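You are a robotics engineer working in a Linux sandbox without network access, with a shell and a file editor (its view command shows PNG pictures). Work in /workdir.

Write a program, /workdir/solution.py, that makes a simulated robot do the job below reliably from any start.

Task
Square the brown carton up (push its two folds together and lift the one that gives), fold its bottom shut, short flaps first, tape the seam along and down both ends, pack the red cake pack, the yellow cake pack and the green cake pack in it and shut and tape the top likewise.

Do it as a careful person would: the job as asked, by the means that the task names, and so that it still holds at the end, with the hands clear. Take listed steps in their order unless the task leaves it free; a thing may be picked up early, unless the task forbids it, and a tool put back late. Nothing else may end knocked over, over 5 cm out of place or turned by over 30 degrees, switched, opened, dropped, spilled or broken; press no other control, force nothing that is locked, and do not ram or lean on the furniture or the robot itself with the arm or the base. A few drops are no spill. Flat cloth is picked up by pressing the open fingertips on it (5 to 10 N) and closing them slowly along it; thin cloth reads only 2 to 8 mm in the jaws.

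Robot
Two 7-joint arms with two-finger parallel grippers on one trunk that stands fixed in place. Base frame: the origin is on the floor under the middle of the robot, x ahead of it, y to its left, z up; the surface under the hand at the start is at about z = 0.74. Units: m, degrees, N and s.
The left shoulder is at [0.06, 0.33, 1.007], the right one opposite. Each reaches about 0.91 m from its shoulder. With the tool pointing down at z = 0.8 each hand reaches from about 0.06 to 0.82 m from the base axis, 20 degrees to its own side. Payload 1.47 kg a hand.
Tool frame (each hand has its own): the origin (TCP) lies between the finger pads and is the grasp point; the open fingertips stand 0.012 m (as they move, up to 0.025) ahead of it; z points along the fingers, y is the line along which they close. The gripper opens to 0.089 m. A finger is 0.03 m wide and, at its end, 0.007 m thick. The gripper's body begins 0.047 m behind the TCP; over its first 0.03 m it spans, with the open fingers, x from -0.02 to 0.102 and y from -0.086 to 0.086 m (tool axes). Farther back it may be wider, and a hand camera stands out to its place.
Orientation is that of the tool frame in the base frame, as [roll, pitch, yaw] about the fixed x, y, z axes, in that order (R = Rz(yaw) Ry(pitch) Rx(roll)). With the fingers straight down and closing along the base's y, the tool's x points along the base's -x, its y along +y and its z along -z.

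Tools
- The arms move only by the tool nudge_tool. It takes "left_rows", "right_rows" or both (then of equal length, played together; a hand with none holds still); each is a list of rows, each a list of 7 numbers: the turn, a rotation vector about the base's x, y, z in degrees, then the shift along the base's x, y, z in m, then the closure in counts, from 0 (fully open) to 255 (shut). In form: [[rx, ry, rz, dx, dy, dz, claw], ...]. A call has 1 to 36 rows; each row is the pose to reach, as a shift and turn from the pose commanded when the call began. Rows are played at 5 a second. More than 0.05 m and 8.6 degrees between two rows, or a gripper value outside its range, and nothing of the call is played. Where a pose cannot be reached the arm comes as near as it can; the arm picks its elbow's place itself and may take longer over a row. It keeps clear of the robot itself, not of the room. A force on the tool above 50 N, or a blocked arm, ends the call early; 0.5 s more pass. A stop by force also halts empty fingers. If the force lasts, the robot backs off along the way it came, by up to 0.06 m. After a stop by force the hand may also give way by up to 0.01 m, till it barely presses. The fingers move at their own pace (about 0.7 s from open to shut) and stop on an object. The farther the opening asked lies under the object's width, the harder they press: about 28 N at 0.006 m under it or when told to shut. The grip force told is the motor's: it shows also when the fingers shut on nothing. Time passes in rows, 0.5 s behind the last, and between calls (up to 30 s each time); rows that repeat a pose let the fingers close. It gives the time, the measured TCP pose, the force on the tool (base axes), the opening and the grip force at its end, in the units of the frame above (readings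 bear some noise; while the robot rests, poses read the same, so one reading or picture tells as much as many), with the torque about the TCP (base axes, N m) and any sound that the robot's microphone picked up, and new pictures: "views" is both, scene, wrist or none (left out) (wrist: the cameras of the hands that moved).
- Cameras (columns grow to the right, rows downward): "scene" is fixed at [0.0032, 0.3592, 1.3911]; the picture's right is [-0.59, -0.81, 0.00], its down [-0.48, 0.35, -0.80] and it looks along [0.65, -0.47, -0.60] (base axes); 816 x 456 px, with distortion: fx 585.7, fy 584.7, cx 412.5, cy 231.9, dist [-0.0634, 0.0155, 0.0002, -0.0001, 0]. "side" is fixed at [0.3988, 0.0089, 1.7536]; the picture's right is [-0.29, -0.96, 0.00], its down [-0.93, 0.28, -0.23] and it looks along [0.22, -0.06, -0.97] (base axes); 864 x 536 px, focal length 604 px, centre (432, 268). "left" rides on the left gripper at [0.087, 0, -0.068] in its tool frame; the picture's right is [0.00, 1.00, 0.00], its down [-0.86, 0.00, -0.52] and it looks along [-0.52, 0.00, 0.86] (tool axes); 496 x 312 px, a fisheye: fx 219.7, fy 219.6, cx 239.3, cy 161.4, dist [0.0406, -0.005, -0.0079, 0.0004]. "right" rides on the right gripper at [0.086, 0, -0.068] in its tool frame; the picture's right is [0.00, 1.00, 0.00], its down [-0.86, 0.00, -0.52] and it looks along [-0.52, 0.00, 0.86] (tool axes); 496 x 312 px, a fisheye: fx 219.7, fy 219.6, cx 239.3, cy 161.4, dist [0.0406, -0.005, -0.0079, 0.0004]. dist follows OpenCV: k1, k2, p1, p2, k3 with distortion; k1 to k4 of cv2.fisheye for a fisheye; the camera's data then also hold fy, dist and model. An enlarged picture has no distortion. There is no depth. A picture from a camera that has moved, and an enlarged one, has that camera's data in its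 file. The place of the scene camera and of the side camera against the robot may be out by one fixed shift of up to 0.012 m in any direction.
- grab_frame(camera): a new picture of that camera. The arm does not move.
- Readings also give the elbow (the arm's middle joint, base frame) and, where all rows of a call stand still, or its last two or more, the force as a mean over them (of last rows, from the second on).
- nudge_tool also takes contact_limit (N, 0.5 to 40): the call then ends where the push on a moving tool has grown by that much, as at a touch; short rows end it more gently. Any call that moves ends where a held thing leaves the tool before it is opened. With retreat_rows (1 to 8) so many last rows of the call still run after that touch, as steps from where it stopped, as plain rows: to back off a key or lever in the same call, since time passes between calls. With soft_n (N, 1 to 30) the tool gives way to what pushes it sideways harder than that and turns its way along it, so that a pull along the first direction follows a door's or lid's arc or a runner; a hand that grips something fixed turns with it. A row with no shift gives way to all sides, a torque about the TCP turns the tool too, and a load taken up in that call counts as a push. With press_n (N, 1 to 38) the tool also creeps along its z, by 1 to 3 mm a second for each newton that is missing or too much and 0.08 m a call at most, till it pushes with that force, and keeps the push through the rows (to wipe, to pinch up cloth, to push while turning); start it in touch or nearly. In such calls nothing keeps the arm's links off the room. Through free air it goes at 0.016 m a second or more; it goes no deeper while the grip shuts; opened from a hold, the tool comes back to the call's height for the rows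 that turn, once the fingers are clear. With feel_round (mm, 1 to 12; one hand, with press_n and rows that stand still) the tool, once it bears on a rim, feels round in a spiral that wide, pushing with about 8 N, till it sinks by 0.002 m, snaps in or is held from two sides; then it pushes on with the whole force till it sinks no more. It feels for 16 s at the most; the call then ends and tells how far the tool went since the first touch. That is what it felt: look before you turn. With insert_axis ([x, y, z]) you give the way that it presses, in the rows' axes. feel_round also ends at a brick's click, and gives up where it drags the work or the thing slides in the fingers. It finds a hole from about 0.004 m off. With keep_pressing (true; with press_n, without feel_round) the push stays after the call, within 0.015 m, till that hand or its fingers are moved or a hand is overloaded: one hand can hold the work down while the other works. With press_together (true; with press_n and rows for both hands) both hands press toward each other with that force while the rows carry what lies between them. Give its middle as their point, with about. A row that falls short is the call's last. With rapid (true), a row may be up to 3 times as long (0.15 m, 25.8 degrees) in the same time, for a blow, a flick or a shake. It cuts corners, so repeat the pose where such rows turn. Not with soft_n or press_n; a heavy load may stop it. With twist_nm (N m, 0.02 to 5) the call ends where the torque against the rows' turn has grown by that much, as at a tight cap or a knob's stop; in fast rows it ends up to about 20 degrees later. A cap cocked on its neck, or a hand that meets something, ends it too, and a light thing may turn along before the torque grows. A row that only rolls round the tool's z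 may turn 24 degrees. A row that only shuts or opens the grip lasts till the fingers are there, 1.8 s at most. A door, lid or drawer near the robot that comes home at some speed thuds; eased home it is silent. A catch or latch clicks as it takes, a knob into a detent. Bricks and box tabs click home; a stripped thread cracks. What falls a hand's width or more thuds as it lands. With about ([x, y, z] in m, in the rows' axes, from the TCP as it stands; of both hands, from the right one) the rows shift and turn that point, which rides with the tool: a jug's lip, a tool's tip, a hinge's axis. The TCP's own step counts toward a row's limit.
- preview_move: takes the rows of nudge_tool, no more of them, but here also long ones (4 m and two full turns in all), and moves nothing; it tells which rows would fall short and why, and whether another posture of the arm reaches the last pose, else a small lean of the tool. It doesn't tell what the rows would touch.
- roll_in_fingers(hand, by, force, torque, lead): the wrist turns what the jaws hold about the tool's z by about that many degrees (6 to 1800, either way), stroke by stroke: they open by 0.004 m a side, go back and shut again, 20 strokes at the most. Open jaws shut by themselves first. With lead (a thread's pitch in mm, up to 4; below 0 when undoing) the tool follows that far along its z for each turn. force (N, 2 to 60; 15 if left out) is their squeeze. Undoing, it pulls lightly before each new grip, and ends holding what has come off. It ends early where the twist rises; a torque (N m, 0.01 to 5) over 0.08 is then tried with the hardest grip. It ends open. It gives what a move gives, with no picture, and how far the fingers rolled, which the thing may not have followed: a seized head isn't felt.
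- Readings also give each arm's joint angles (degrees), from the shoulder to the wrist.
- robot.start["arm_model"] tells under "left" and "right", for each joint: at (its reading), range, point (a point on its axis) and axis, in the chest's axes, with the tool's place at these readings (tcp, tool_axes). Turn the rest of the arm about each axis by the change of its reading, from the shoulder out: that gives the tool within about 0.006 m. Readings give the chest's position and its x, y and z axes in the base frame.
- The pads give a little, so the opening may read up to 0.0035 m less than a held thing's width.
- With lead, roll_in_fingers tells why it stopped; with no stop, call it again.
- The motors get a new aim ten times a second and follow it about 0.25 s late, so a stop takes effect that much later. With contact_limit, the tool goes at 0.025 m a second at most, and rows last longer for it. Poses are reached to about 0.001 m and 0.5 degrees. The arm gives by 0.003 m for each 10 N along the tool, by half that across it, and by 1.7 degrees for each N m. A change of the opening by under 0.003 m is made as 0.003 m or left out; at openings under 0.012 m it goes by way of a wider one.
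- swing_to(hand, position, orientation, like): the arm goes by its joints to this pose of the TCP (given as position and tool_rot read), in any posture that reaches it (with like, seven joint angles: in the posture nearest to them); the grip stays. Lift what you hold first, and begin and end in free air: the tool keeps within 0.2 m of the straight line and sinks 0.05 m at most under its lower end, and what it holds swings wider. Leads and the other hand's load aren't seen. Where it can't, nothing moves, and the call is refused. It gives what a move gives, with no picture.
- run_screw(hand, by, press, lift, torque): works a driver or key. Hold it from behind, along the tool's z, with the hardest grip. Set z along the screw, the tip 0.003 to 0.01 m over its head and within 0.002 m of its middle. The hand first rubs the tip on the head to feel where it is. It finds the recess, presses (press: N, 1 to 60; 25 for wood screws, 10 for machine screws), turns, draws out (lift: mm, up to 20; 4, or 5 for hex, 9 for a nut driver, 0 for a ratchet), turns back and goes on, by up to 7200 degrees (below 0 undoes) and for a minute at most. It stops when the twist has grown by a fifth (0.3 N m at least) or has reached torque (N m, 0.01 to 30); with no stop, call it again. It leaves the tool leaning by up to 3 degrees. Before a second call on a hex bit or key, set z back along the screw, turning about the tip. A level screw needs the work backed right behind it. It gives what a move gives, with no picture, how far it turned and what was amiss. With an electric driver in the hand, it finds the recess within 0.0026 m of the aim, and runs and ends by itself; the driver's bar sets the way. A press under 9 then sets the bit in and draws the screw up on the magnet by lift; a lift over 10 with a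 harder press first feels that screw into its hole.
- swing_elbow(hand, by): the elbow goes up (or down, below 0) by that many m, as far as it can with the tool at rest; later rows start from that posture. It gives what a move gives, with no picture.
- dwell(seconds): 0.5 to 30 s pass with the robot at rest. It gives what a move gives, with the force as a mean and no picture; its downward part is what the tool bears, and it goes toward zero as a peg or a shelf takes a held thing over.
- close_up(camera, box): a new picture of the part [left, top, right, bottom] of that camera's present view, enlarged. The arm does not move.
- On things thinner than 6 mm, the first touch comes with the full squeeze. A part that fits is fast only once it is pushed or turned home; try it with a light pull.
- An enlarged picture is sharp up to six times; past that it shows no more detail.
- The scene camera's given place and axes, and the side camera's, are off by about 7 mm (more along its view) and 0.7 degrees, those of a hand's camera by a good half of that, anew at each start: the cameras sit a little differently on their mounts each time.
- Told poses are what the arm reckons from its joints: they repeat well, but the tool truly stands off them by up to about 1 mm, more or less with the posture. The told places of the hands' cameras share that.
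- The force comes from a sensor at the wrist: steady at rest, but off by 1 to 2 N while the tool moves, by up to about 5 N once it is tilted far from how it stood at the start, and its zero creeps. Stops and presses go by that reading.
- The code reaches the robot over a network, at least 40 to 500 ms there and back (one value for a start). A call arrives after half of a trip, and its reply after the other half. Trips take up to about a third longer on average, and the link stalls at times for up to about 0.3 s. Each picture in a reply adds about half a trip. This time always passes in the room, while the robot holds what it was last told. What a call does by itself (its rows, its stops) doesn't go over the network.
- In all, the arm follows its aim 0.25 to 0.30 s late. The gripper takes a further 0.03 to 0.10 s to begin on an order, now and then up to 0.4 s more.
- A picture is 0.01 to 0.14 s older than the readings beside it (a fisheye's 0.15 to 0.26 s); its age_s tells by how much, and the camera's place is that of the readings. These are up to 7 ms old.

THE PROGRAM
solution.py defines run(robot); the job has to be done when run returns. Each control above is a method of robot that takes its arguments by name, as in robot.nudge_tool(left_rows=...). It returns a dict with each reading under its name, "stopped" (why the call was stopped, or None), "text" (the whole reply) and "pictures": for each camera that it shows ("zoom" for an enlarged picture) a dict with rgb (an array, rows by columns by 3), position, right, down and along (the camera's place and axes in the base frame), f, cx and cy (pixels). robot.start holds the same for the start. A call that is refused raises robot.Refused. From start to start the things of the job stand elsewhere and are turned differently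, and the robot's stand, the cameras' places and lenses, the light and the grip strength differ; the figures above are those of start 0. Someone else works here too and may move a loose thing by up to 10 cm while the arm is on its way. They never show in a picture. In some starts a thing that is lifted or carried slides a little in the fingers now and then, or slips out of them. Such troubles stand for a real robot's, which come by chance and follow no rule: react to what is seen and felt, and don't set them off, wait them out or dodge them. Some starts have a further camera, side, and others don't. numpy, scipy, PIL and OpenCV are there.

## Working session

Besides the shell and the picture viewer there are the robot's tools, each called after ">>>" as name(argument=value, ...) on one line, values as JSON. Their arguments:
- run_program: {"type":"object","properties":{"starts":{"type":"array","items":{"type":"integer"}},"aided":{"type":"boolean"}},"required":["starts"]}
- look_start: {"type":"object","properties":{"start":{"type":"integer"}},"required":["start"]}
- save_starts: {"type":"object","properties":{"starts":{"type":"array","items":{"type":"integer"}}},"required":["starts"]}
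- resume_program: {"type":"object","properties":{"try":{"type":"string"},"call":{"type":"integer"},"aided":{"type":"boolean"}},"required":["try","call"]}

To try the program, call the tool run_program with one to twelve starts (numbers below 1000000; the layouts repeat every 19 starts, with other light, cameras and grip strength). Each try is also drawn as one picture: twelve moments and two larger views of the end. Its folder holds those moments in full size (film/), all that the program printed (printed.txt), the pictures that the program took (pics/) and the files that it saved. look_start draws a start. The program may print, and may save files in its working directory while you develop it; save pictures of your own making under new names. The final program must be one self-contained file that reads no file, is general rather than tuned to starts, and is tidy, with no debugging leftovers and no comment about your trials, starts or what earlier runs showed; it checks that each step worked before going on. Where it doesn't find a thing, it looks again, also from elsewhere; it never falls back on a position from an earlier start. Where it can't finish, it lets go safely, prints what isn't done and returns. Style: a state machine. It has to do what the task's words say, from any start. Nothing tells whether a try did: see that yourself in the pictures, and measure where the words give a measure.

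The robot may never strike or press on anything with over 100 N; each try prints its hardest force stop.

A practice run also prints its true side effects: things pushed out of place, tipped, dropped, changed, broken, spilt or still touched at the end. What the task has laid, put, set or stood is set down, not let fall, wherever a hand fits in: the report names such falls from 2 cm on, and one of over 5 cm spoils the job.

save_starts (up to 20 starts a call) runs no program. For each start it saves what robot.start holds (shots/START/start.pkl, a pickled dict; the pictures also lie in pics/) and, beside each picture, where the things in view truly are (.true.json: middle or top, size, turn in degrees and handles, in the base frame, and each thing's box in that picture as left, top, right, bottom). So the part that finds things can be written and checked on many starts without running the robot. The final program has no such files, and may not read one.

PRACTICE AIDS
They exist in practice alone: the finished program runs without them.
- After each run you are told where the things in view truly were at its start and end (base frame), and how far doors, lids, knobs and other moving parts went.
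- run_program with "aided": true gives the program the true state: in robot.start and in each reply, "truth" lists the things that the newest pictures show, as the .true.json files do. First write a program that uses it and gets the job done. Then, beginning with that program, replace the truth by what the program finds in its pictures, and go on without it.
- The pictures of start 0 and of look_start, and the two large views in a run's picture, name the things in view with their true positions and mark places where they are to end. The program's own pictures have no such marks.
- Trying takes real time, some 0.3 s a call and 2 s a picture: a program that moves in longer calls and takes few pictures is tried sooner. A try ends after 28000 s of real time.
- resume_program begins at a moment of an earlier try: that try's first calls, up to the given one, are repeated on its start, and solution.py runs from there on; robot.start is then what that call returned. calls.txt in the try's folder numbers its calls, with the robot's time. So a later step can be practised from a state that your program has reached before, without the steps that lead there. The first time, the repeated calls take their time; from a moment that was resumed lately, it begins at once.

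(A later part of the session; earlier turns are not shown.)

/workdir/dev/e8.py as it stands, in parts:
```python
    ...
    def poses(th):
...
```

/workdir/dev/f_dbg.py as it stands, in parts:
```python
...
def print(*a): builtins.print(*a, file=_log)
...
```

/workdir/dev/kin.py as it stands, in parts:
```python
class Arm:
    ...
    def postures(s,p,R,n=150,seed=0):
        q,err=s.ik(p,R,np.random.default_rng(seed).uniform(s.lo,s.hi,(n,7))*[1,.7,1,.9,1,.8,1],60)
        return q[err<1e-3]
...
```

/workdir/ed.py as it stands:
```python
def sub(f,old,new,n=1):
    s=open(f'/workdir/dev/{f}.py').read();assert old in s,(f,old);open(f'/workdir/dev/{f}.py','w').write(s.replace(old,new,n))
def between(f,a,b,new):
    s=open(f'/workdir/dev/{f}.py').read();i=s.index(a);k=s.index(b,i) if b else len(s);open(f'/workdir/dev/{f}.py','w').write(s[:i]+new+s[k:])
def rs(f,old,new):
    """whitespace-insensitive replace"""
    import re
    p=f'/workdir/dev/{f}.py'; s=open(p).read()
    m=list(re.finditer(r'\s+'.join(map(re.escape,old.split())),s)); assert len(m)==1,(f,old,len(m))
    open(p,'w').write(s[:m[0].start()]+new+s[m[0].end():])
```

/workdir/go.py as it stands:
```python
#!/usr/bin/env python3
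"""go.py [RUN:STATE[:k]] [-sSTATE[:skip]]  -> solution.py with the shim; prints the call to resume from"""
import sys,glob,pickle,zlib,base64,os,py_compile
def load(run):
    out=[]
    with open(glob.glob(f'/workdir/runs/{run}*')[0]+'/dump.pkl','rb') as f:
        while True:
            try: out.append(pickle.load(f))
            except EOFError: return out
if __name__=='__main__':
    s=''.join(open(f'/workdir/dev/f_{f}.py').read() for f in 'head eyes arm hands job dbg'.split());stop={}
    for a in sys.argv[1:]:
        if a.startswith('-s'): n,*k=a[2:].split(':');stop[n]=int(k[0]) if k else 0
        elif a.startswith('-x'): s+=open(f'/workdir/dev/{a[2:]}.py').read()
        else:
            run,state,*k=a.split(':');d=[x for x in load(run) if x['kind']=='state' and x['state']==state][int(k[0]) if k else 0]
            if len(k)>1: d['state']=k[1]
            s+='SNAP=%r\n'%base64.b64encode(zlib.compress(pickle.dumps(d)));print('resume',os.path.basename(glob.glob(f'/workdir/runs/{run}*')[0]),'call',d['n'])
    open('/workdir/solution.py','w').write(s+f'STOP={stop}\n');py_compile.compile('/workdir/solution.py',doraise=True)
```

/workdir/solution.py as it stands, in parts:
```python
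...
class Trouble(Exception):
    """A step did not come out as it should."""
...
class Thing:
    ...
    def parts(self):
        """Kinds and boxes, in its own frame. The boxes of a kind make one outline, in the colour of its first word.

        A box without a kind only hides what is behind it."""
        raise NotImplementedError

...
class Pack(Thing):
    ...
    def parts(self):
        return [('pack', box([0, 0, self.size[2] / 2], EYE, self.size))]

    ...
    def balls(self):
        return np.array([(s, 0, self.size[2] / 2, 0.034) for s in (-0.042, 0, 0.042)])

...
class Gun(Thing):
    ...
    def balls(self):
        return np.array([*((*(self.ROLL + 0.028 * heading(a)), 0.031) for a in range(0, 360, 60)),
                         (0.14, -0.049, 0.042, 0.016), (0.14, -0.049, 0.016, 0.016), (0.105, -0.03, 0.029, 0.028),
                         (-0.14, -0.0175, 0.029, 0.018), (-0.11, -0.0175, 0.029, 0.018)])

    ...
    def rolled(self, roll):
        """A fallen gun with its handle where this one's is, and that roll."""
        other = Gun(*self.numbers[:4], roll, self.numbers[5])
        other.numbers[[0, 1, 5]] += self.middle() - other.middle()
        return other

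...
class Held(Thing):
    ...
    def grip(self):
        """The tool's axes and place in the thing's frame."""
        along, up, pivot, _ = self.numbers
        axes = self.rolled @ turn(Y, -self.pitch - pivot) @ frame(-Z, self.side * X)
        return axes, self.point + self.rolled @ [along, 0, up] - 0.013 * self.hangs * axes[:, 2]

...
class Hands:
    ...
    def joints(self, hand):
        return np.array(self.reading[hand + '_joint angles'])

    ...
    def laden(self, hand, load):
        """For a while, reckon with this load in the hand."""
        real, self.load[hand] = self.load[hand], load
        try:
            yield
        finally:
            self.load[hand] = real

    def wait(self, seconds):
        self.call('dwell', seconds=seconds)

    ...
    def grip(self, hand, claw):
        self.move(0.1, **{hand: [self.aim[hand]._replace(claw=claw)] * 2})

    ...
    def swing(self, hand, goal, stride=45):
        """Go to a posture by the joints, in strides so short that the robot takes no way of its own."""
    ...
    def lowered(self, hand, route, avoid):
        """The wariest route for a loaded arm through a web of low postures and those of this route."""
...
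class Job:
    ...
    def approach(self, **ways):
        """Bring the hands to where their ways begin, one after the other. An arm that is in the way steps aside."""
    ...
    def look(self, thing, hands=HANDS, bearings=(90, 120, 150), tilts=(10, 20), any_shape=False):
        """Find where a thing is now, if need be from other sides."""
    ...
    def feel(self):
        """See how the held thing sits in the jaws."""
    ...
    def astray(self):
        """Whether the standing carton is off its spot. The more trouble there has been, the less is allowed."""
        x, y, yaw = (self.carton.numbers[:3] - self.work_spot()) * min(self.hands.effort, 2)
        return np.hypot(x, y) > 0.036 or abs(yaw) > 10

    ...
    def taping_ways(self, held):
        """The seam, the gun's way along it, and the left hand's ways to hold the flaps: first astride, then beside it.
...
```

```bash
cd /workdir && sed -n 345,560p dev/f_eyes.py
```

```text
    name, yaws, period = 'tape gun', np.arange(-180, 180, 6), 360
    HANDLE, ROLL, ROLLER = np.array([[-0.0915, -0.0175, 0.029], [0.033, 0.01, 0.029], [0.140, -0.049, 0.029]])
    NOSE = ROLLER + 0.012 * X
    ROLLER_RADIUS = 0.014
    swivel = 8  # how far it is apt to pivot in the jaws
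    outline = (-0.153, 0.153), (-0.06, 0.06)

    def __init__(self, x, y, yaw, *tumble):
        self.spread = np.array([0.05, 0.05, 20, *((15, 15, 0.03) if tumble else (0, 0, 0))])
        self.tolerance = 0.018 if tumble else 0.007
        super().__init__(x, y, yaw, *(tumble or (0, 0, 0)))
        self.marks = self.marks[(self.marks[:, 0] == 0) | (self.marks[:, 1] != 0)]  # of the discs, only the rims

    def pose(self):
        x, y, yaw, pitch, roll, rise = self.numbers
        axes = turn(Z, yaw) @ turn(Y, pitch) @ turn(X, roll)
        return axes, [x, y, TABLE + rise] + self.ROLL[2] * (Z - axes[:, 2])

    def balls(self):
        return np.array([*((*(self.ROLL + 0.028 * heading(a)), 0.031) for a in range(0, 360, 60)),
                         (0.14, -0.049, 0.042, 0.016), (0.14, -0.049, 0.016, 0.016), (0.105, -0.03, 0.029, 0.028),
                         (-0.14, -0.0175, 0.029, 0.018), (-0.11, -0.0175, 0.029, 0.018)])

    @staticmethod
    @functools.cache
    def parts():
        return [('blue', box(Gun.HANDLE + 0.0025 * X, EYE, [0.128, 0.022, 0.028])),
                *((f'blue hub {s}', b) for s in (-1, 1) for b in disc(Gun.ROLL + s * 0.0248 * Z, 0.0365, 0.002)),
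                *(('tape', b) for b in disc(Gun.ROLL, 0.053, 0.0496)),
                ('', box([0.115, -0.042, 0.027], EYE, [0.078, 0.042, 0.05])),
                ('', box([0.012, -0.011, 0.001], EYE, [0.105, 0.064, 0.002])),
                ('', box([0.085, -0.028, 0.001], turn(Z, -44), [0.1, 0.04, 0.002]))]

    def pattern(self):
        return [('blue', 0.04, (-0.15, -0.03, -0.029, -0.006), 1), ('blue', 0.053, (0.005, 0.061, -0.018, 0.038), 1),
                ('tape', 0.053, (-0.02, 0.086, -0.043, 0.063), 1)]

    def bulk(self):
        return placed([self.parts()[0][1], box([0.067, 0, 0.029], EYE, [0.174, 0.125, 0.058])], *self.pose())

    def settle(self):
        """Set a fallen gun that seems to lie about on the table exactly on it. Tell whether it can lie as it seems."""
        lowest = corners(self.boxes())[:, 2].min() - TABLE
        if abs(lowest) < 0.02:
            self.numbers[5] -= lowest
        self.spread[3:] = 0
        return lowest > -0.02

    def rolled(self, roll):
        """A fallen gun with its handle where this one's is, and that roll."""
        other = Gun(*self.numbers[:4], roll, self.numbers[5])
        other.numbers[[0, 1, 5]] += self.middle() - other.middle()
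        return other

    def fallen(self, views, others):
        """The gun as these views show it best after a fall, if they do."""
        def fitted(guesses):
            for guess in guesses:
                adjust([guess], views, others)
            return sorted(guesses, key=Thing.merit, reverse=True)

        fits = fitted(self.guesses(views))
        fits += fitted([fit.rolled(roll) for fit in fits[:3] for roll in (0, 90, 180, 270)])
        likely = [fit for fit in fits if fit.quality > 0.42 and fit.seen > 60 and fit.settle()]
        return max(likely, key=Thing.merit, default=None)

    def guesses(self, views, count=8):
        """Poses of any kind near to here that have the handle where all views show blue, and the roll in its place."""
        def share(kind, points):
            sums = sum(v.read(np.dstack([v.kinds[kind] * v.free, v.free]), points) for v in views)
            return sums[..., 0] / np.maximum(sums[..., 1], 2)

        grid = np.mgrid[-0.45:0.45:0.008, -0.45:0.45:0.008, 0.012:0.3:0.008].reshape(3, -1).T
        grid += [*self.numbers[:2], TABLE]
        blue, chance = grid[share('blue', grid) > 0.6], np.random.default_rng(0)
        if not len(blue):
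            return []
        ends = chance.choice(blue, (2, 40000))
        tail, head = ends[:, np.argsort(np.abs(np.linalg.norm(ends[1] - ends[0], axis=1) - 0.09))[:6000]]
        line = head - tail
        angles = np.column_stack([bearing(line.T), -bearing([np.hypot(*line.T[:2]), line[:, 2]]),
                                  45 * chance.integers(8, size=len(line))])
        turns = Rotation.from_euler('ZYX', angles, degrees=True).as_matrix()

        def at(points):
            return tail[:, None] + (np.array(points) - self.HANDLE + 0.052 * X) @ turns.transpose(0, 2, 1)

        ring = at([self.ROLL + 0.043 * heading(a) for a in range(-20, 201, 44)])
        scores = (2 * share('blue', at([self.HANDLE + s * X for s in np.linspace(-0.055, 0.045, 6)])).mean(1)
                  - 0.5 * share('blue', at([self.HANDLE - 0.072 * X]))[:, 0] + share('tape', ring).mean(1)
                  + 0.3 * share('pack', at([self.ROLLER]))[:, 0])
        scores -= 30 * shortfall(ring[..., 2].min(1), TABLE - 0.005)
        middles, found = at([self.ROLL * Z])[:, 0], []
        for _ in range(count):
            k = scores.argmax()
            found.append(Gun(*middles[k, :2], *angles[k], middles[k, 2] - TABLE - self.ROLL[2]))
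            alike = np.abs(wrap(angles - angles[k])).max(1) < 30
            scores[alike & (np.linalg.norm(middles - middles[k], axis=1) < 0.05)] = -1
        return found


class Held(Thing):
    """A thing in a hand's jaws. They come down its z to a point of it and close across its y; or they are rolled from
    there about its x. They are pitched toward that x, with the camera on that side (1) or on the other (-1).

    Its numbers: how far they have slid along and across it since, and pivoted, and how far it seems to lie aside."""
    least_seen, least_quality = 8, 0.42

    def __init__(self, thing, hand, point, pitch, side=1, roll=0, hangs=False):
        self.thing, self.hand, self.point, self.pitch, self.side = thing, hand, np.array(point), pitch, side
        self.rolled, self.hangs, self.tool = turn(X, roll), hangs, None
        self.width = self.squeezed = 2 * abs(self.rolled[:, 1] @ thing.parts()[0][1][:, 4])
        super().__init__(0, 0, 0, 0)
        self.marks = thing.marks

    def parts(self):
        return self.thing.parts()

    def grip(self):
        """The tool's axes and place in the thing's frame."""
        along, up, pivot, _ = self.numbers
        axes = self.rolled @ turn(Y, -self.pitch - pivot) @ frame(-Z, self.side * X)
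        return axes, self.point + self.rolled @ [along, 0, up] - 0.013 * self.hangs * axes[:, 2]

    def pose(self):
        R, p = self.grip()
        return self.tool.R @ R.T, self.tool.p + self.tool.R @ (self.numbers[3] * Y - R.T @ p)

    def hand_for(self, axes, origin, claw=255, lift=0.0):
        """The pose of the hand that gives the thing this pose, or one that much higher."""
        R, p = self.grip()
        return Pose(origin + axes @ p + lift * Z, axes @ R, claw)

    def balls(self):
        (R, p), balls = self.grip(), self.thing.balls()
        return np.column_stack([(balls[:, :3] - p) @ R, balls[:, 3] + 0.02 * self.hangs])

    def pivoted(self, angle):
        other = copy.copy(self)
        other.numbers = self.numbers + [0, 0, angle, 0]
        return other

    def roll_shown(self, view):
        """How much of the gun's roll shows in its colours; its blue hub counts for half, as the handle is blue too."""
        rim = corners(self.boxes()[self.kinds == 'tape'])
        points = rim.mean(0) + np.array([0.3, 0.6, 0.85])[:, None, None] * (rim - rim.mean(0))
        return view.read(np.maximum(view.kinds['tape'], view.kinds['blue'] / 2), points).mean()

    def as_shown(self, view):
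        """This hold as the view shows it, if it does. A slide across the jaws looks much like a pivot, and so it
        counts only where it shows plainly."""
        if self.hangs:
            fit = max((self.pivoted(angle) for angle in range(-45, 46, 3)), key=lambda fit: fit.roll_shown(view))
            return fit if fit.roll_shown(view) > 0.3 else self
        firm, slid = self.pivoted(0), self.pivoted(0)
        for fit, across in ((firm, 0.0015), (slid, 0.006)):
            fit.spread = np.array([0.006, across, self.thing.swivel, 0.0015])
            adjust([fit], [view], [], (16, 10, 5, 3, 3))
        fit = slid if slid.quality > firm.quality + 0.15 or not firm.found() else firm
        return fit if fit.found() else self

    def raised(self, axes, origin, dip):
        """The pose of a gun that the jaws have raised from this one, about its nose, till it dips by that angle."""
        jaws = axes @ self.rolled[:, 1]
        spin = turn(jaws * np.sign(jaws @ np.cross(Z, axes[:, 0])), dip + np.degrees(np.arcsin(axes[2, 0])))
        return spin @ axes, origin + (axes - spin @ axes) @ Gun.NOSE

    def arc(self, axes, origin, dips, claw):
        """Poses of the hand that raise or lower the gun about its nose. The hand does not turn: the gun pivots."""
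        poses = [self.raised(axes, origin, dip) for dip in dips]
        places = [at + R @ self.point for R, at in poses]
        return [shifted(self.hand_for(*poses[0], claw), place - places[0]) for place in places]


class Leaflet(Thing):
    """A leaning board; its origin is the middle of its lower edge."""
    period = 360

    def parts(self):
        slope = turn(X, 63)
        return [('white', box(slope @ [0, 0.1485, -0.001], slope, [0.42, 0.297, 0.002])),
                ('', box([0, 0.165, 0.125], EYE, [0.40, 0.055, 0.25]))]

    def pattern(self):
        return [('white', 0, (-0.2, 0.2, 0, 0.03), 1), ('white', 0, (-0.2, 0.2, -0.03, 0), -1),
                ('table', 0, (-0.2, 0.2, 0, 0.05), -0.5), ('white', 0, (-0.27, -0.22, 0, 0.03), -0.6),
                ('white', 0, (0.22, 0.27, 0, 0.03), -0.6)]


class Carton(Thing):
    """The carton, lying or standing. Its own x runs along its length, its own y toward its far or upper end.

    Its numbers: x and y of its middle when square, yaw, the angle between its walls, and how far the left, right, near
    and far flaps of that end are folded in. The flaps of the other end are open or shut."""
    name, tolerance, period = 'carton', 0.01, 360

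    def __init__(self, standing, other_end_shut, x, y, yaw, squareness=90, flaps=(0, 0, 0, 0), give=(3, 3)):
        self.standing, self.other_end_shut = standing, other_end_shut
        self.spread = np.array([0.05, 0.05, 20, give[0], *np.broadcast_to(give[1], 4)])
        super().__init__(x, y, yaw, squareness, *flaps)

    def pose(self):
        height = LONG_HINGE + (BOARD / 2 if self.other_end_shut else FLAP) if self.standing else WIDTH / 2 + BOARD
        return turn(Z, self.numbers[2]) @ turn(X, 90 * self.standing), np.array([*self.numbers[:2], TABLE + height])

    def parts(self):
        return [('carton', b) for b in self.boards(self.numbers[4:])]

    def middle(self):
        return self.boxes()[:4, :, 3].mean(0)

    def is_shut(self):
        return self.numbers[6:].min() > 78

    def with_flaps(self, flaps, give):
        """The standing carton with its flaps at these angles, which may be off by so much."""
```

```bash
cd /workdir && cat runs/064_start93/printed.txt | tail -20; sed -n 255,300p runs/064_start93/calls.txt | cut -c1-220; ls runs/064_start93/pics | grep png | sort -n | tr '\n' ' '
```

```text
return_gun: stopped (right hand): the held thing left the tool; the commanded pose is now the measured one
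fetch_gun: the tape gun is not between the jaws
fetch_gun: the tape gun is not between the jaws
fetch_gun: the tape gun is not between the jaws
fetch_gun: the tape gun is not between the jaws
Not done: shutting and taping its bottom, packing the red pack, packing the yellow pack, packing the green pack, shutting and taping its top, seeing to what has slipped.
255 404.0 s nudge_tool
256 407.2 s nudge_tool
257 410.2 s nudge_tool
258 412.5 s nudge_tool
259 413.3 s nudge_tool
260 414.1 s nudge_tool
261 414.8 s nudge_tool
262 415.6 s nudge_tool
263 416.4 s nudge_tool
264 417.1 s nudge_tool
265 417.9 s nudge_tool
266 419.9 s nudge_tool
267 423.5 s nudge_tool
268 424.9 s nudge_tool
269 426.1 s swing_to
270 427.8 s swing_to
271 430.1 s swing_to
272 432.2 s swing_to
273 433.4 s swing_to
274 435.8 s nudge_tool
275 440.1 s swing_to
276 441.2 s swing_to
277 442.6 s swing_to
278 444.1 s swing_to
279 446.3 s swing_to
280 447.9 s swing_to
281 451.7 s nudge_tool
282 453.8 s swing_to
283 455.2 s swing_to
284 457.4 s swing_to
285 458.8 s swing_to
286 460.2 s swing_to
287 462.6 s nudge_tool
288 463.6 s dwell
289 463.7 s grab_frame
290 465.4 s swing_to
291 466.4 s dwell
292 466.5 s grab_frame
293 468.0 s swing_to
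294 469.4 s swing_to
295 470.4 s dwell
296 470.5 s grab_frame
297 479.0 s nudge_tool
298 480.2 s swing_to
299 481.5 s swing_to
300 482.5 s dwell
000_left.png 000_right.png 000_scene.png 000_side.png 002_left.png 003_right.png 018_left.png 019_right.png 023_left.png 024_right.png 033_left.png 034_right.png 039_right.png 059_left.png 060_right.png 078_left.png 079_right.png 108_left.png 109_right.png 114_left.png 129_left.png 130_right.png 143_left.png 144_right.png 161_left.png 162_right.png 171_left.png 172_right.png 183_left.png 184_right.png 196_left.png 197_right.png 227_left.png 228_right.png 232_right.png 241_right.png 247_right.png 257_left.png 259_right.png 331_right.png 334_right.png 338_right.png 343_right.png 353_right.png 356_right.png 359_right.png 369_right.png 380_right.png 384_right.png 388_right.png 392_right.png 403_right.png 406_right.png 409_right.png 421_right.png 424_right.png 427_right.png 436_right.png 
```

```bash
cd /workdir && grep -n "def " dev/f_job.py | sed -n 45,100p; sed -n '/def firm_grip/,/def spread_flaps/p' dev/f_job.py
```

```text
417:    def put_back(self):
422:        def level():
448:    def reach(self, hand, points):
451:    def hand_at(self, thing):
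454:    def work_spot(self, pack_weight=10):
467:    def astray(self):
472:    def drag(self, hand, thing, point, goal, force, claw):
476:        def make(facing, tilt):
498:    def slide(self, thing, amiss, point, turns=(0,), force=3.5, claw=200):
517:    def slide_pack(self, pack, amiss):
523:    def make_room(self):
535:    def bring_carton(self):
562:    def lying_point(self, x, z):
566:    def sheared(self, angle):
569:    def top_wall_pose(self, R, angle, height, x=-0.03):
573:    def shear(self, R, begin, end, seconds, x=-0.03):
579:        def arc(first, last):
588:    def square(self):
595:        def at_fold(hand, angle, inward=None, height=0.0):
639:    def true_up(self):
650:        def make(facing, tilt):
667:    def carry(self, after, tip):
673:        def stage(f, z):
685:            def make(raised, begun, side):
697:        def both(speed, part):
700:        def squeeze(along):
715:    def turn_over(self):
727:    def expect(self, flaps, give):
731:    def fold_short(self):
741:        def path(hand, angles, early, late, nearer, facing):
761:    def fold_long(self):
768:        def crosswise(z, toward):
771:        def hold(right, far, side, offset):
783:        def fold_near(nearer, left, aside):
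798:        def fold_far(farther, right, facing):
828:    def firm_grip(self):
832:    def gun_grasps(self):
836:    def taping_ways(self, held):
843:        def pin(s, toward, tilt, facing):
848:        def straddle(s, tilt, side):
866:    def take_gun(self):
878:    def lay(self, seam, stations, inward, zero):
895:    def tape(self):
932:    def return_gun(self):
937:    def tape_shown(self, views):
950:    def check_tape(self):
969:    def spread_flaps(self):
980:        def plans(hand, flap, out, side):
984:            def make(early, late, sideways, facing):
1003:    def contents(self):
1006:    def note_pack(self, pack):
1014:    def in_the_way(self):
1021:    def check_packs(self):
1039:    def push_pack(self):
1050:        def push(side, pitch):
1055:        def back(raised, side, aside):
    def firm_grip(self):
        """The grip that has the gun's handle in the jaws and the palm behind it."""
        return Held(self.gun, 'right', [-0.075, -0.0175, 0.03], 48)

    def gun_grasps(self):
        poses = [self.firm_grip().hand_for(*self.gun.pose(), 60, z) for z in (0.1, 0.055, 0, 0.02, 0.045)]
        return self.hands.plans('right', [()], lambda: poses, self.room(self.gun), seeds=80)

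    def taping_ways(self, held):
        """The seam, the gun's way along it, and the left hand's ways to hold the flaps: first astride, then beside it.

        The more the gun is raked at the first wall, the better it presses."""
        hands, carton = self.hands, self.carton
        across, room, shut = carton.level_axes()[1], self.room(carton, self.gun), carton.folded(90, 90, 90)

        def pin(s, toward, tilt, facing):
            out = turn(Z, toward) @ seam.ahead
            R = frame(lean(out, tilt), turn(Z, facing) @ out)
            return [tips_on(seam.point(s, z) + (0.05 + z / 3) * across, Z, R, 225) for z in (0.04, 0.004, 0)]

        def straddle(s, tilt, side):
            R = frame(lean(seam.ahead, tilt), side * seam.ahead)
            return [tips_on(seam.point(s, z), Z, R, claw) for z, claw in ((0.1, 0), (0.05, 20), (0.02, 95), (0, 95))]

        rakes = (112,), (100,), (88,)
        ways = hands.plans('right', rakes, lambda rake: Seam(carton, held, rake).route(), room, seeds=80)
        for way in sorted(ways, key=lambda way: -way.score - 0.03 * way.option[0])[:4]:
            seam = Seam(carton, held, *way.option)
            with contextlib.suppress(NoWay):
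                second = hands.plan('left', itertools.product((-0.03, 0, 0.03, 0.06, 0.08), (-25, -40, -55, -70, -90),
                                                              (25, 38, 50, 60), (0, 180)),
                                    pin, room, [shut] * 3, [np.vstack(way.balls[6:])] * 3)
                first = hands.plan('left', itertools.product((0.06, 0.075), (25, 35, 45), (-1, 1)), straddle, room,
                                   [carton.folded(90, a, a) for a in (50, 50, 75, 90)], [np.vstack(way.balls[:7])] * 4,
                                   second.postures[0])
                return seam, way, first, second
        raise NoWay('the arms have no clear way along the seam')

    def take_gun(self):
        """Take the gun in a posture from which it can be carried low to the carton."""
        hands, held = self.hands, self.firm_grip()
        self.look(self.carton)
        require(self.carton.numbers[6:].min() > 25, 'a long flap stands up again')
        self.look(self.gun, ['right'], (60, 90, 120, 150))
        ways = self.gun_grasps()
        with hands.laden('right', held.balls()):
            way = hands.handiest('right', ways, self.taping_ways(held)[1].postures[0], self.room(self.gun), -1)
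        self.pick_up(held, way, 255)
        return 'tape'

    def lay(self, seam, stations, inward, zero):
        """Roll the tape on from the first of these stations to the last, and once more if it is not heard to unroll."""
        hands, widest = self.hands, seam.gun.squeezed + 0.0006
        for again in (True, False):
            hands.heard = ''
            hands.press('right', inward, seam.FORCE, zero, seam.give(stations[0], inward), widest)
            for last, station in zip(stations, stations[1:]):
                give = seam.give(station, inward)
                depth = (hands.aim['right'].p - seam.pose(last).p) @ inward
                depth += seam.FORCE * (give - seam.give(last, inward))
                hands.move(0.035, right=[shifted(seam.pose(station), depth * inward)])
                hands.press('right', inward, seam.FORCE, zero, give, widest)
            if 'rip' in hands.heard or not again:
                return
            hands.move(0.05, right=[shifted(seam.pose(station), -0.004 * inward) for station in stations[::-1]])
            self.feel()

    def tape(self):
        """One strip: up the right wall, along the seam and down the left wall, while the left hand holds the flaps."""
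        hands, carton = self.hands, self.carton
        self.feel()
        seam, way, first, second = self.taping_ways(self.held)
        ahead = seam.ahead
        self.approach(left=first, right=way)
        self.confirm(carton, 'left')
        self.feel()
        zero = hands.force('left')
        hands.move(0.06, left=first.poses[1:])
        hands.press('left', -Z, 20, zero)

        hands.move(0.08, right=[*seam.route()[:2], seam.pose(seam.up[0], -0.004)])
        self.lay(seam, seam.up, ahead, hands.force('right'))
        hands.move(0.04, right=[seam.pose(seam.up[1], -0.002), seam.pose(seam.up[1], 0, 0.017),
                                seam.pose(seam.over[0], -0.007, 0.004), seam.pose(seam.over[0], 0, 0.004)])
        zero = hands.force('right')
        self.lay(seam, seam.over[:3], -Z, zero)
        hands.shift('left', 0.05 * Z + 0.02 * ahead, 0.06)
        hands.travel('left', second, [*self.room(carton), *carton.folded(90, 90, 90)])
        hands.move(0.06, left=second.poses[1:2])
        hands.press('left', -Z, 20, hands.force('left'))
        self.lay(seam, seam.over[2:], -Z, zero)
        hands.move(0.04, right=[seam.pose(seam.over[-1], 0.012, 0.002), seam.pose(seam.down[0], 0.003, 0.016),
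                                seam.pose(seam.down[0], 0.004)])
        self.count['strips', carton.other_end_shut] += 1
        self.lay(seam, seam.down, -ahead, hands.force('right'))
        hands.heard = ''
        hands.move(0.05, right=[seam.pose(seam.down[1], 0.005), *seam.route()[-2:]])
        for extra in (0.13, 0.16):
            if 'snap' not in hands.heard:
                hands.move(0.05, right=[seam.pose(seam.down[1], 0.025, extra)])
        hands.move(0.08, left=second.poses[:1])
        self.expect((90,) * 4, 2)
        return 'return_gun'

    def return_gun(self):
        self.park('left')
        self.put_back()
        return 'check_tape'

    def tape_shown(self, views):
        """Whether tape shows at points along the seam and down the end walls, in views from the left and the right."""
        carton = self.carton
        shut = self.sight(views, carton.with_flaps((90,) * 4, 2))
        ajar = self.sight(views, carton.with_flaps((87, 87, 52, 52), (2, 2, 5, 5)))
        require(shut.found() and shut.is_shut() and shut.quality > ajar.quality, 'the carton is not seen shut')
        carton.become(shut)
        (along, across), top = carton.level_axes(), carton.middle() + (LONG_HINGE + BOARD / 2) * Z
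        seam, wall = top + np.outer(np.linspace(-0.096, 0.096, 12), along), top - np.outer((0.016, 0.028, 0.04), Z)
        return np.concatenate([np.any([view.shows_tape(seam, across) for view in views], axis=0),
                               *(view.shows_tape(wall + (LENGTH / 2 + BOARD) * out, across)
                                 for view, out in zip(views, (-along, along)))])

    def check_tape(self):
        """The flaps must lie flat, with tape all along the seam and down both end walls; else another strip follows."""
        carton, along, taped = self.carton, self.carton.level_axes()[0], np.zeros(18, bool)
        for aside, tilts in (((-10, 0, 15), (25, 35)), ((-25, 25), (30, 40)), ((-15, 0, 20, 40), (20, 30))):
            with contextlib.suppress(NoWay):
                self.watch(tilts=tilts, left=(carton.middle() - 0.03 * along, bearing(-along) + np.array(aside)),
                           right=(carton.middle() + 0.03 * along, -bearing(along) + np.array(aside)))
                taped |= self.tape_shown(self.views(*HANDS))
            if taped.all():
                break
        if not taped.all() and self.count['strips', carton.other_end_shut] < 3:
            return 'straighten' if self.astray() else 'take_gun'
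        if not taped.all():
            self.flawed.append('top' if carton.other_end_shut else 'bottom')
        self.ends_taped = 1 + carton.other_end_shut
        return 'done' if carton.other_end_shut else 'turn_over'

    # ------------------------------------------------------------------------------------------ packing

    def spread_flaps(self):
```

```bash
cd /workdir && cat dev/f_hands.py; sed -n '/^class Pack/,/^class Gun/p' dev/f_eyes.py
```

```text
def shifted(pose, shift):
    return pose._replace(p=pose.p + shift)


def tips_on(point, normal, R, claw):
    """The pose that sets the fingertips, centred over the point, against a plane through it."""
    reach = 0.015 * abs(normal @ R[:, 0]) + (opening(claw) / 2 + 0.007) * abs(normal @ R[:, 1])
    return Pose(point + normal * reach - R[:, 2] * fingertip(claw), R, claw)


def edge_at(point, R, side, claw):
    """The pose that has the fingertips' edge at the point: the edge on the camera's side (1) or on the other (-1)."""
    return Pose(point - R @ [side * 0.015, 0, fingertip(claw)], R, claw)


def clearance(balls, avoid, near, beside):
    """The least gap for each set of an arm's balls. The fingers may come closer to things, and touch the near ones."""
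    gap = distance(balls[..., :3], avoid) - balls[..., 3]
    gap[:, :FINGERS] += 0.02
    rest = balls[:, FINGERS:]
    gap[:, FINGERS:] = np.minimum(gap[:, FINGERS:], distance(rest[..., :3], near) - rest[..., 3] + 0.012)
    return np.minimum(gap, ball_gap(balls, beside)).min(1)


def comfort(margin):
    return np.interp(margin, [-0.2, 0, 0.3, 1, 1.5], [-4, -1, 0.3, 1, 1.1])


class Hands:
    """Both arms: what they were last told, what they report, and how they get about."""

    def __init__(self, robot):
        self.robot, self.reading, self.heard = robot, robot.start, ''
        self.arms = {h: Arm(robot.start, h) for h in HANDS}
        self.aim = {h: self.pose(h, claw_for(self.width(h))) for h in HANDS}
        self.load = {h: () for h in HANDS}
        self.chance, self.effort, self.table = np.random.default_rng(0), 1, None

    def call(self, name, **arguments):
        reply = getattr(self.robot, name)(**arguments)
        if 'left_position' in reply:
            self.reading = reply
        self.heard += str(reply.get('heard') or '')
        return reply

    def pose(self, hand, claw=None):
        return Pose(np.array(self.reading[hand + '_position']),
                    Rotation.from_euler('xyz', self.reading[hand + '_tool_rot'], degrees=True).as_matrix(),
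                    self.aim[hand].claw if claw is None else claw)

    def joints(self, hand):
        return np.array(self.reading[hand + '_joint angles'])

    def force(self, hand):
        return np.array(self.reading[hand + '_force'])

    def width(self, hand):
        return self.reading[hand + '_width']

    def squeezes(self, hand):
        return self.reading[hand + '_finger_force'] > 3 and self.width(hand) > 0.004

    def balls_at(self, hand, postures):
        return self.arms[hand].balls(postures, self.aim[hand].claw, self.load[hand])

    def balls(self, hand):
        return self.balls_at(hand, self.joints(hand))[0]

    @contextlib.contextmanager
    def laden(self, hand, load):
        """For a while, reckon with this load in the hand."""
        real, self.load[hand] = self.load[hand], load
        try:
            yield
        finally:
            self.load[hand] = real

    def wait(self, seconds):
        self.call('dwell', seconds=seconds)

    def rows(self, speed, ways):
        """For each hand, the small steps that lead through its poses; and for each step, which pose it makes for."""
        rows, goals = {h: [self.aim[h]] for h in ways}, []
        for k in range(max(map(len, ways.values()))):
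            legs = {h: (rows[h][-1], way[min(k, len(way) - 1)]) for h, way in ways.items()}
            turns = {h: Rotation.from_matrix(b.R @ a.R.T) for h, (a, b) in legs.items()}
            count = int(np.ceil(max(max(1, 5 * np.linalg.norm(b.p - a.p) / speed, np.degrees(turns[h].magnitude()) / 7)
                                    for h, (a, b) in legs.items()) - 1e-6))
            goals += [k] * count
            for h, (a, b) in legs.items():
                rows[h] += [Pose(a.p + f * (b.p - a.p),
                                 Rotation.from_rotvec(f * turns[h].as_rotvec()).as_matrix() @ a.R,
                                 round(a.claw + f * (b.claw - a.claw))) for f in np.arange(1, count + 1) / count]
        return {h: way[1:] for h, way in rows.items()}, goals

    def move(self, speed, touch=None, **ways):
        """Lead the hands through their lists of poses, together. With touch, tell whether a push that hard ended it."""
        rows, goals = self.rows(speed, ways)
        for first in range(0, len(goals), 36):
            reply = self.call('nudge_tool', **({'contact_limit': touch} if touch else {}), **{
                h + '_rows': [[*Rotation.from_matrix(R @ self.aim[h].R.T).as_rotvec(degrees=True).tolist(),
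                               *(p - self.aim[h].p).tolist(), int(claw)] for p, R, claw in way[first:first + 36]]
                for h, way in rows.items()})
            stop, short = reply['stopped'], ''.join(reply[key] for key in reply if 'out of reach' in key)
            played = max(int((re.findall(r'row (\d+)', stop or short) or [36])[0]), 1)
            last = min(first + played, len(goals)) - 1
            self.aim.update({h: way[last] for h, way in rows.items()})
            if stop or short:
                self.aim = {h: self.pose(h) if h in rows or 'force' in str(stop) else self.aim[h] for h in HANDS}
                if stop and touch and 'as was asked' in stop:
                    return True
                require(not stop or 'left the tool' in stop and not any(len(self.load[h]) for h in rows), stop)
                rest = {h: way[min(goals[last], len(way) - 1):] for h, way in ways.items()}
                if not stop:
                    require(all(np.linalg.norm(way[0].p - self.aim[h].p) < 0.05 for h, way in rest.items()),
                            'a hand could not reach its place')
                    rest = {h: way[1:] for h, way in rest.items() if way[1:]}
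                return bool(rest) and self.move(speed, touch, **rest)
        return False

    def shift(self, hand, shift, speed=0.1, touch=None):
        return self.move(speed, touch, **{hand: [shifted(self.aim[hand], shift)]})

    def grip(self, hand, claw):
        self.move(0.1, **{hand: [self.aim[hand]._replace(claw=claw)] * 2})

    def push(self, hand, direction, zero):
        """How hard the hand pushes that way, beyond the force read when it was free."""
        return (zero - self.force(hand)) @ direction

    def press(self, hand, direction, force, zero, give=0.0007, widest=1.0):
        """Step forth or back along the direction till the hand pushes that hard, and tell how far it went.

        give is how far the hand yields to one newton. It goes no farther once its jaws are pried wider than widest."""
        gone = 0
        for _ in range(10):
            missing = force - self.push(hand, direction, zero)
            if -0.3 * force < missing < (0.1 if self.width(hand) < widest else 0.4) * force:
                break
            step = np.clip(missing * give, -4 * give, 0.002 + 0.3 * give * force)
            gone += step
            require(abs(gone) <= 0.013 + 1.5 * give * force, f'the {hand} hand did not meet what it was to press on')
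            self.shift(hand, step * direction, 0.03)
        return gone

    def plans(self, hand, options, make, avoid, near=None, beside=None, like=None, seeds=24):
        """For each option, make gives a list of poses: these as ways for the arm, those that it can follow best first.

        The arm keeps off the boxes in avoid. For each pose, near holds boxes that only the fingers may touch, and
        beside the other arm's balls. A posture like the given one, or else like the present one, is preferred."""
        arm, options = self.arms[hand], list(options)
        ways = [make(*option) for option in options]
        starts = np.array([self.joints(hand) if like is None else like, *arm.seeds[:seeds * self.effort]])
        owner, q = np.repeat(np.arange(len(ways)), len(starts)), np.tile(starts, (len(ways), 1))
        postures, margins = np.zeros((len(q), 0, 7)), np.full((len(q), 4), 1.5)
        for k, poses in enumerate(zip(*ways)):
            p, R, _ = (np.array(values)[owner] for values in zip(*poses))
            q, error = arm.solve(p, R, q, 8 if k else 25)
            balls = arm.balls(q, poses[0].claw, self.load[hand])
            margins[:, 1:] = np.minimum(margins[:, 1:], np.column_stack([*arm.ease(q, balls), 1.5 - error / 0.001]))
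            able = margins.min(1) > -0.2
            margins[able, 0] = np.minimum(margins[able, 0], clearance(balls[able], avoid, near[k] if near else (),
                                                                      beside[k] if beside else ()) / 0.03)
            keep = margins.min(1) > -0.2
            if not keep.any():
                return []
            postures = np.concatenate([postures, q[:, None]], 1)
            owner, q, postures, margins = owner[keep], q[keep], postures[keep], margins[keep]
        joints = arm.forward(postures[:, 0])[2]
        scores = (comfort(margins).sum(1) + 4 * np.minimum(joints[:, 3, 2], 1.24) - 0.4 * (postures[:, 0, 5] < 0)
                  - (0.003 if like is None else 0.01) * np.abs(postures[:, 0] - starts[0]).max(1))
        kinds = np.column_stack([owner, np.rint(joints[:, 5] / 0.08)])
        ranked = np.argsort(-scores)
        best = ranked[np.sort(np.unique(kinds[ranked], axis=0, return_index=True)[1])][:150]
        balls = np.stack([arm.balls(postures[best, k], pose.claw, self.load[hand])
                          for k, pose in enumerate(ways[0])], 1)
        return [Way(ways[owner[i]], postures[i], b, options[owner[i]], margins[i], scores[i])
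                for i, b in zip(best, balls)]

    def plan(self, hand, *arguments, **named):
        ways = self.plans(hand, *arguments, **named)
        require(ways, f'the {hand} arm has no clear way for the next move', NoWay)
        return ways[0]

    @staticmethod
    def pair(lefts, rights):
        """Of these ways for the two arms, the two that go best together."""
        def swept(way):
            return np.vstack(way.balls[[0, len(way.balls) // 2, -1]])

        require(lefts and rights, 'an arm has no clear way for the next move', NoWay)
        balls, scores = np.array([swept(way) for way in rights]), np.array([way.score for way in rights])
        best, chosen = -np.inf, None
        for left in lefts:
            if left.score + scores[0] + comfort(np.inf) > best:
                margins = ball_gap(balls, swept(left)).min(1) / 0.03
                totals = np.where(margins > -0.2, left.score + scores + comfort(margins), -np.inf)
                if totals.max() > best:
                    best, chosen = totals.max(), {'left': left, 'right': rights[totals.argmax()]}
        require(chosen, 'the arms have no clear way beside each other', NoWay)
        return chosen

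    def swing(self, hand, goal, stride=45):
        """Go to a posture by the joints, in strides so short that the robot takes no way of its own."""
        begin = self.joints(hand)
        for q in np.linspace(begin, goal, int(np.abs(goal - begin).max() / stride) + 2)[1:]:
            (p,), (R,), _, _ = self.arms[hand].forward(q)
            try:
                reply = self.call('swing_to', hand=hand, position=p.tolist(), like=q.tolist(),
                                  orientation=Rotation.from_matrix(R).as_euler('xyz', degrees=True).tolist())
            except self.robot.Refused:
                require(stride > 12, f'the {hand} arm cannot swing there')
                self.swing(hand, q, stride / 2)
                continue
            self.aim[hand] = self.pose(hand) if reply['stopped'] else Pose(p, R, self.aim[hand].claw)
            require(not reply['stopped'], reply['stopped'])

    def gaps(self, hand, balls, avoid):
        """For each set of an arm's balls, how far it is from the boxes, the other arm and the robot's trunk."""
        gap = np.minimum(distance(balls[..., :3], avoid) - balls[..., 3], ball_gap(balls, self.balls(OTHER[hand])))
        gap = np.minimum(gap, np.minimum(balls[..., 0] + 0.02, 1.6 - balls[..., 2])).min(1)
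        return np.minimum(gap, self.arms[hand].off_trunk(balls) + 0.015)

    def airy(self, hand, postures, avoid, ends, wanted):
        """Which postures keep the arm as far from all things as wanted, or else as far as at these ends of its way."""
        gaps = self.gaps(hand, self.balls_at(hand, np.vstack([*ends, postures])), avoid)
        return gaps[len(ends):] > min([wanted, *(gaps[:len(ends)] - 0.003)])

    def toll(self, hand, a, b, avoid, steps=16, wary=False):
        """For each pair of postures: the length of the swing between them, and a heavy charge for nearing things.

        If wary, also a charge for having the load high up or near to the table's edge."""
        arm, load = self.arms[hand], self.load[hand]
        a, b = np.broadcast_arrays(a, b)
        q, length = np.linspace(a, b, steps).reshape(-1, 7), np.abs(a - b).max(-1).ravel()
        balls = self.balls_at(hand, q)
        gap = self.gaps(hand, balls, avoid).reshape(steps, -1)
        wanted = np.minimum(np.linspace(gap[0], gap[-1], steps) - 0.005, 0.03 if len(load) else 0.05)
        charge = 100 * shortfall(gap, wanted).max(0) + 1000 * shortfall(gap, np.minimum(wanted, 0.005)).max(0)
        charge += 0.3 * shortfall(gap[[0, -1]], 0.03 if len(load) else 0.05).sum(0) * shortfall(30, length)
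        if len(load):
            charge += 2 * shortfall(0.5, arm.forward(q)[1][:, 2, 2]).reshape(steps, -1).max(0)
        if wary:
            centre = balls[:, -LINKS - len(load):-LINKS, :3].mean(1)
            risk = 30 * (centre[:, 2] - TABLE) ** 2 + 20 * shortfall(inside(centre, self.table), 0.16)
            charge += risk.reshape(steps, -1).mean(0) * (length + 10) / 150
        return (charge + length / 300 + 0.15 * (length > 0.5)).reshape(a.shape[:-1])

    def handiest(self, hand, ways, posture, avoid, end=0):
        """Of the best of these ways, the one that has the wariest route for the load between one end and a posture."""
        def cost(way):
            route = self.lowered(hand, np.array([way.postures[end], posture]), avoid)
            return self.toll(hand, route[:-1], route[1:], avoid, wary=True).sum() - way.score

        require(ways, f'the {hand} arm has no clear way for the next move', NoWay)
        distinct = []
        for way in ways:
            new = all(np.abs(way.postures[0] - other.postures[0]).max() > 50 for other in distinct)
            if new and way.score > ways[0].score - 1:
                distinct.append(way)
        return min(distinct[:5], key=cost)

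    def route(self, hand, first, last, avoid):
        """Postures that lead through free air: straight by the joints, or lifted, or by a posture between."""
        arm = self.arms[hand]
        inward = unit([-0.3, 0.5 * np.sign(arm.shoulder[1]), 0])
        lifts = np.array([0.06 * Z, 0.13 * Z, 0.06 * (Z + inward), 0.13 * (Z + inward), 0.22 * (Z + inward)])

        def lifted(q):
            p, R, _, _ = arm.forward(q)
            places = p + np.vstack([lifts, -0.08 * R[:, :, 2], -0.15 * R[:, :, 2]])
            found, error = arm.solve(places, R, np.tile(q, (len(places), 1)))
            return np.vstack([q, found[(error < 0.001) & self.airy(hand, found, avoid, [q], 0.04)]])

        def cost(a, b):
            return self.toll(hand, a, b, avoid)

        outs, ins = lifted(first), lifted(last)
        leave, arrive = cost(first, outs), cost(last, ins)
        totals = leave[:, None] + cost(outs[:, None], ins) + arrive
        i, j = np.unravel_index(totals.argmin(), totals.shape)
        total, vias = totals.min(), [outs[i], ins[j]]
        for spread, good in ((25, 0.9), (40, 2), (60, 4)):
            if total > np.abs(first - last).max() / 300 + good:
                middles = np.clip(self.chance.normal((first + last) / 2, spread, (150, 7)), arm.low + 5, arm.high - 5)
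                middles = np.vstack([outs[0], middles[self.airy(hand, middles, avoid, [], 0.045)]])
                middles = middles[np.argsort(-np.minimum(*arm.ease(middles, self.balls_at(hand, middles))))[:40]]
                ahead, behind = leave + cost(outs, middles[:, None]), arrive + cost(ins, middles[:, None])
                k = (ahead.min(1) + behind.min(1)).argmin()
                if ahead[k].min() + behind[k].min() < total:
                    total = ahead[k].min() + behind[k].min()
                    vias = [outs[ahead[k].argmin()], middles[k], ins[behind[k].argmin()]]
        return np.array([first, *vias, last])

    def low_postures(self, hand, first, last, avoid, count=900):
        """Postures about the way between two others that have the load just clear of what is under it."""
        arm, load, chance = self.arms[hand], self.load[hand], self.chance
        p, R, _, _ = arm.forward(np.array([first, last]))
        own, centre, share = np.vstack([hand_balls(255), load]), load[:, :3].mean(0), chance.uniform(0, 1, (count, 1))
        spin = Rotation.from_matrix(R[1] @ R[0].T).as_rotvec()
        spins = np.array([spin, spin - 2 * np.pi * unit(spin + 1e-9) * (spin @ spin > 5)])[np.arange(count) % 2]
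        turns = np.clip(chance.normal(share, 0.2), 0, 1) * spins + chance.normal(0, 0.12, (count, 3))
        axes, (begin, end) = Rotation.from_rotvec(turns).as_matrix() @ R[0], p + R @ centre
        places = chance.normal(begin + share * (end - begin), 0.06) - axes @ centre
        places[:, 2] = TABLE + 0.04 - (axes[:, 2] @ own[:, :3].T - own[:, 3]).min(1)
        for _ in range(12):
            gap = distance(places[:, None] + own[:, :3] @ axes.transpose(0, 2, 1), avoid) - own[:, 3]
            places[:, 2] += 0.02 * (gap.min(1) < 0.036)
        q, error = arm.solve(places, axes, chance.normal(first + share * (last - first), 25), 20)
        easy = np.minimum(*arm.ease(q, arm.balls(q, 255))) > 0.1
        return q[(error < 0.01) & easy & self.airy(hand, q, avoid, [], 0.033)][:300]

    def lowered(self, hand, route, avoid):
        """The wariest route for a loaded arm through a web of low postures and those of this route."""
        route = np.vstack([*(np.linspace(a, b, 4)[:3] for a, b in zip(route, route[1:])), route[-1]])
        route = route[self.airy(hand, route, avoid, route[[0, -1]], 0.02)]
        nodes = np.vstack([route, self.low_postures(hand, route[0], route[-1], avoid)])
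        for neighbours, steps in ((10, 6), (30, 16)):
            apart, end = np.abs(nodes[:, None] - nodes).max(-1), len(route) - 1
            linked = apart.argsort().argsort() <= neighbours
            linked[[0, end]] |= apart[[0, end]] < 70
            linked[range(end), range(1, end + 1)] = True
            i, j = np.nonzero(np.triu(linked | linked.T, 1))
            tolls = np.zeros(apart.shape)
            tolls[i, j] = self.toll(hand, nodes[i], nodes[j], avoid, steps, True) + 1e-6
            onward, chain = dijkstra(tolls, False, end, True)[1], [0]
            while chain[-1] != end:
                chain.append(onward[chain[-1]])
            route = nodes = nodes[chain]
        return route

    def travel(self, hand, way, avoid):
        """Go through free air to the beginning of a way. The jaws close before they set out, and open only there."""
        first, last, claw = self.joints(hand), way.postures[0], way.poses[0].claw
        if np.abs(first - last).max() > 1:
            if claw > self.aim[hand].claw:
                self.grip(hand, claw)
            route = self.route(hand, first, last, avoid)
            if len(self.load[hand]):
                route = self.lowered(hand, route, avoid)
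            require(self.toll(hand, route[:-1], route[1:], avoid).sum() < 10,
                    f'the {hand} arm has no clear way to the next place', NoWay)
            for begin, goal in zip(route, route[1:]):
                if np.abs(goal - begin).max() > 0.5:
                    self.swing(hand, goal)
        if claw != self.aim[hand].claw or np.linalg.norm(way.poses[0].p - self.aim[hand].p) > 0.001:
            self.move(0.1, **{hand: way.poses[:1] * 2})
class Pack(Thing):
    """A cake pack, lying on a face or on a long side, on the table or on the carton's floor."""
    swivel = 2  # how far it is apt to pivot in the jaws

    def __init__(self, colour, x, y, yaw, size=PACK):
        self.colour, self.name, self.size, self.floor = colour, colour + ' pack', size, 0.0
        self.outline = np.outer(size[:2], (-0.5, 0.5))
        super().__init__(x, y, yaw)

    def parts(self):
        return [('pack', box([0, 0, self.size[2] / 2], EYE, self.size))]

    def pose(self):
        return turn(Z, self.numbers[2]), np.array([*self.numbers[:2], TABLE + self.floor])

    def shapes(self):
        return [Pack(self.colour, *self.numbers, self.size[[0, 2, 1]])]

    def balls(self):
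        return np.array([(s, 0, self.size[2] / 2, 0.034) for s in (-0.042, 0, 0.042)])

    def looks_right(self, views):
        b, spots = self.boxes()[0], np.array(list(itertools.product(np.linspace(-0.8, 0.8, 7), (-0.6, 0, 0.6), [1])))
        top = b[:, 3] + (spots * b[:, 4]) @ b[:, :3].T
        shown = {colour: sum(v.read(v.kinds[colour] * v.free, top).sum() for v in views) for colour in PACKS}
        return shown[self.colour] == max(shown.values()) > 2

    def pattern(self):
        (u, v), top = self.size[:2] / 2, self.floor + self.size[2]
        return [(self.colour, top, (-u, u, -v, v), 1), (self.colour, self.floor, (-u, u, -v, v), 0.5),
                ('pack', top, (-u, u, -v, v), 0.5),
                (self.colour, top, (-u - 0.03, u + 0.03, -v - 0.03, v + 0.03), -0.5)]


class Gun(Thing):
```

```bash
cd /workdir && python3 - <<'EOF'
from ed import *
sub('f_eyes', """    ROLLER_RADIUS = 0.014
""", """    ROLLER_RADIUS = 0.014
    size = np.array([0.128, 0.022, 0.034])  # of the handle, between the jaws
""")
sub('f_eyes', "self.width = self.squeezed = 2 * abs(self.rolled[:, 1] @ thing.parts()[0][1][:, 4])", "self.width = self.squeezed = abs(self.rolled[:, 1] @ thing.size)")
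EOF
cat > dev/x_drop.py <<'EOF'

# ---- practice only: let the gun go at random points of its ways, and see whether the program gets it back
def EXTRA(job, spy):
    H = job.hands; rng = np.random.default_rng(int(abs(sum(spy.start['left_position'])) * 1e4) + globals().get('SALT', 0))
    whole, travel0, armed, stop = job.run, H.travel, [False], [None]
    def travel(hand, way, avoid):
        if armed[0] and hand == 'right' and len(H.load[hand]):
            armed[0] = False
            route = H.lowered(hand, H.route(hand, H.joints(hand), way.postures[0], avoid), avoid)
            L = np.r_[0, np.abs(np.diff(route, axis=0)).max(1).cumsum()]; f = rng.uniform(0.05, 1); s = f * L[-1]
            for q in route[1:][L[1:] < s]: H.swing(hand, q)
            H.swing(hand, np.array([np.interp(s, L, route[:, j]) for j in range(7)]))
            print('DROP at', round(f, 2), H.aim[hand].p)
            with H.laden(hand, ()):
                H.grip(hand, 110); H.wait(1.5); H.grip(hand, 255)
            raise Trouble('let go')
        return travel0(hand, way, avoid)
    H.travel = travel
    def guard(name):
        f = getattr(job, name)
        def g():
            if stop[0] == name: stop[0] = None; raise Halt
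            return f()
        setattr(job, name, g)
    for name in ('take_gun', 'tape', 'return_gun', 'take_stock'): guard(name)
    def until(state, end):
        stop[0] = end; H.effort = 1
        try: whole(state)
        except Halt: return
        print('TRIAL FAILED', spy.t); raise Halt
    def trial(k, state):
        t0 = spy.t; print('TRIAL', k, 'begins'); armed[0] = True; job.count['topples'] = 0
        until(state, 'take_stock'); print('TRIAL', k, 'ok', round(spy.t - t0))
    def run(state='survey'):
        until(state, 'take_gun')
        for k in (1, 2):
            trial(k, 'take_gun'); until('take_stock', 'take_gun')
        until('take_gun', 'return_gun'); trial(3, 'return_gun')
        for k in (4, 5, 6):
            job.look(job.carton, any_shape=True)
            if job.astray():
                until('straighten', 'take_stock'); job.look(job.carton, any_shape=True)
            until('take_gun', 'tape')
            if k == 5: trial(k, 'tape'); continue
            job.feel(); way = job.taping_ways(job.held)[1]
            job.approach(right=way._replace(poses=way.poses[-1:], postures=way.postures[-1:], balls=way.balls[-1:]))
            trial(k, 'return_gun')
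    job.run = run
EOF
grep -n "^Way\|^Pose" dev/f_*.py; ./go.py -xx_drop && tail -5 solution.py
```

```text
dev/f_head.py:31:Pose = collections.namedtuple('Pose', 'p R claw')
dev/f_head.py:32:Way = collections.namedtuple('Way', 'poses postures balls option margins score')
            job.feel(); way = job.taping_ways(job.held)[1]
            job.approach(right=way._replace(poses=way.poses[-1:], postures=way.postures[-1:], balls=way.balls[-1:]))
            trial(k, 'return_gun')
    job.run = run
STOP={}
```

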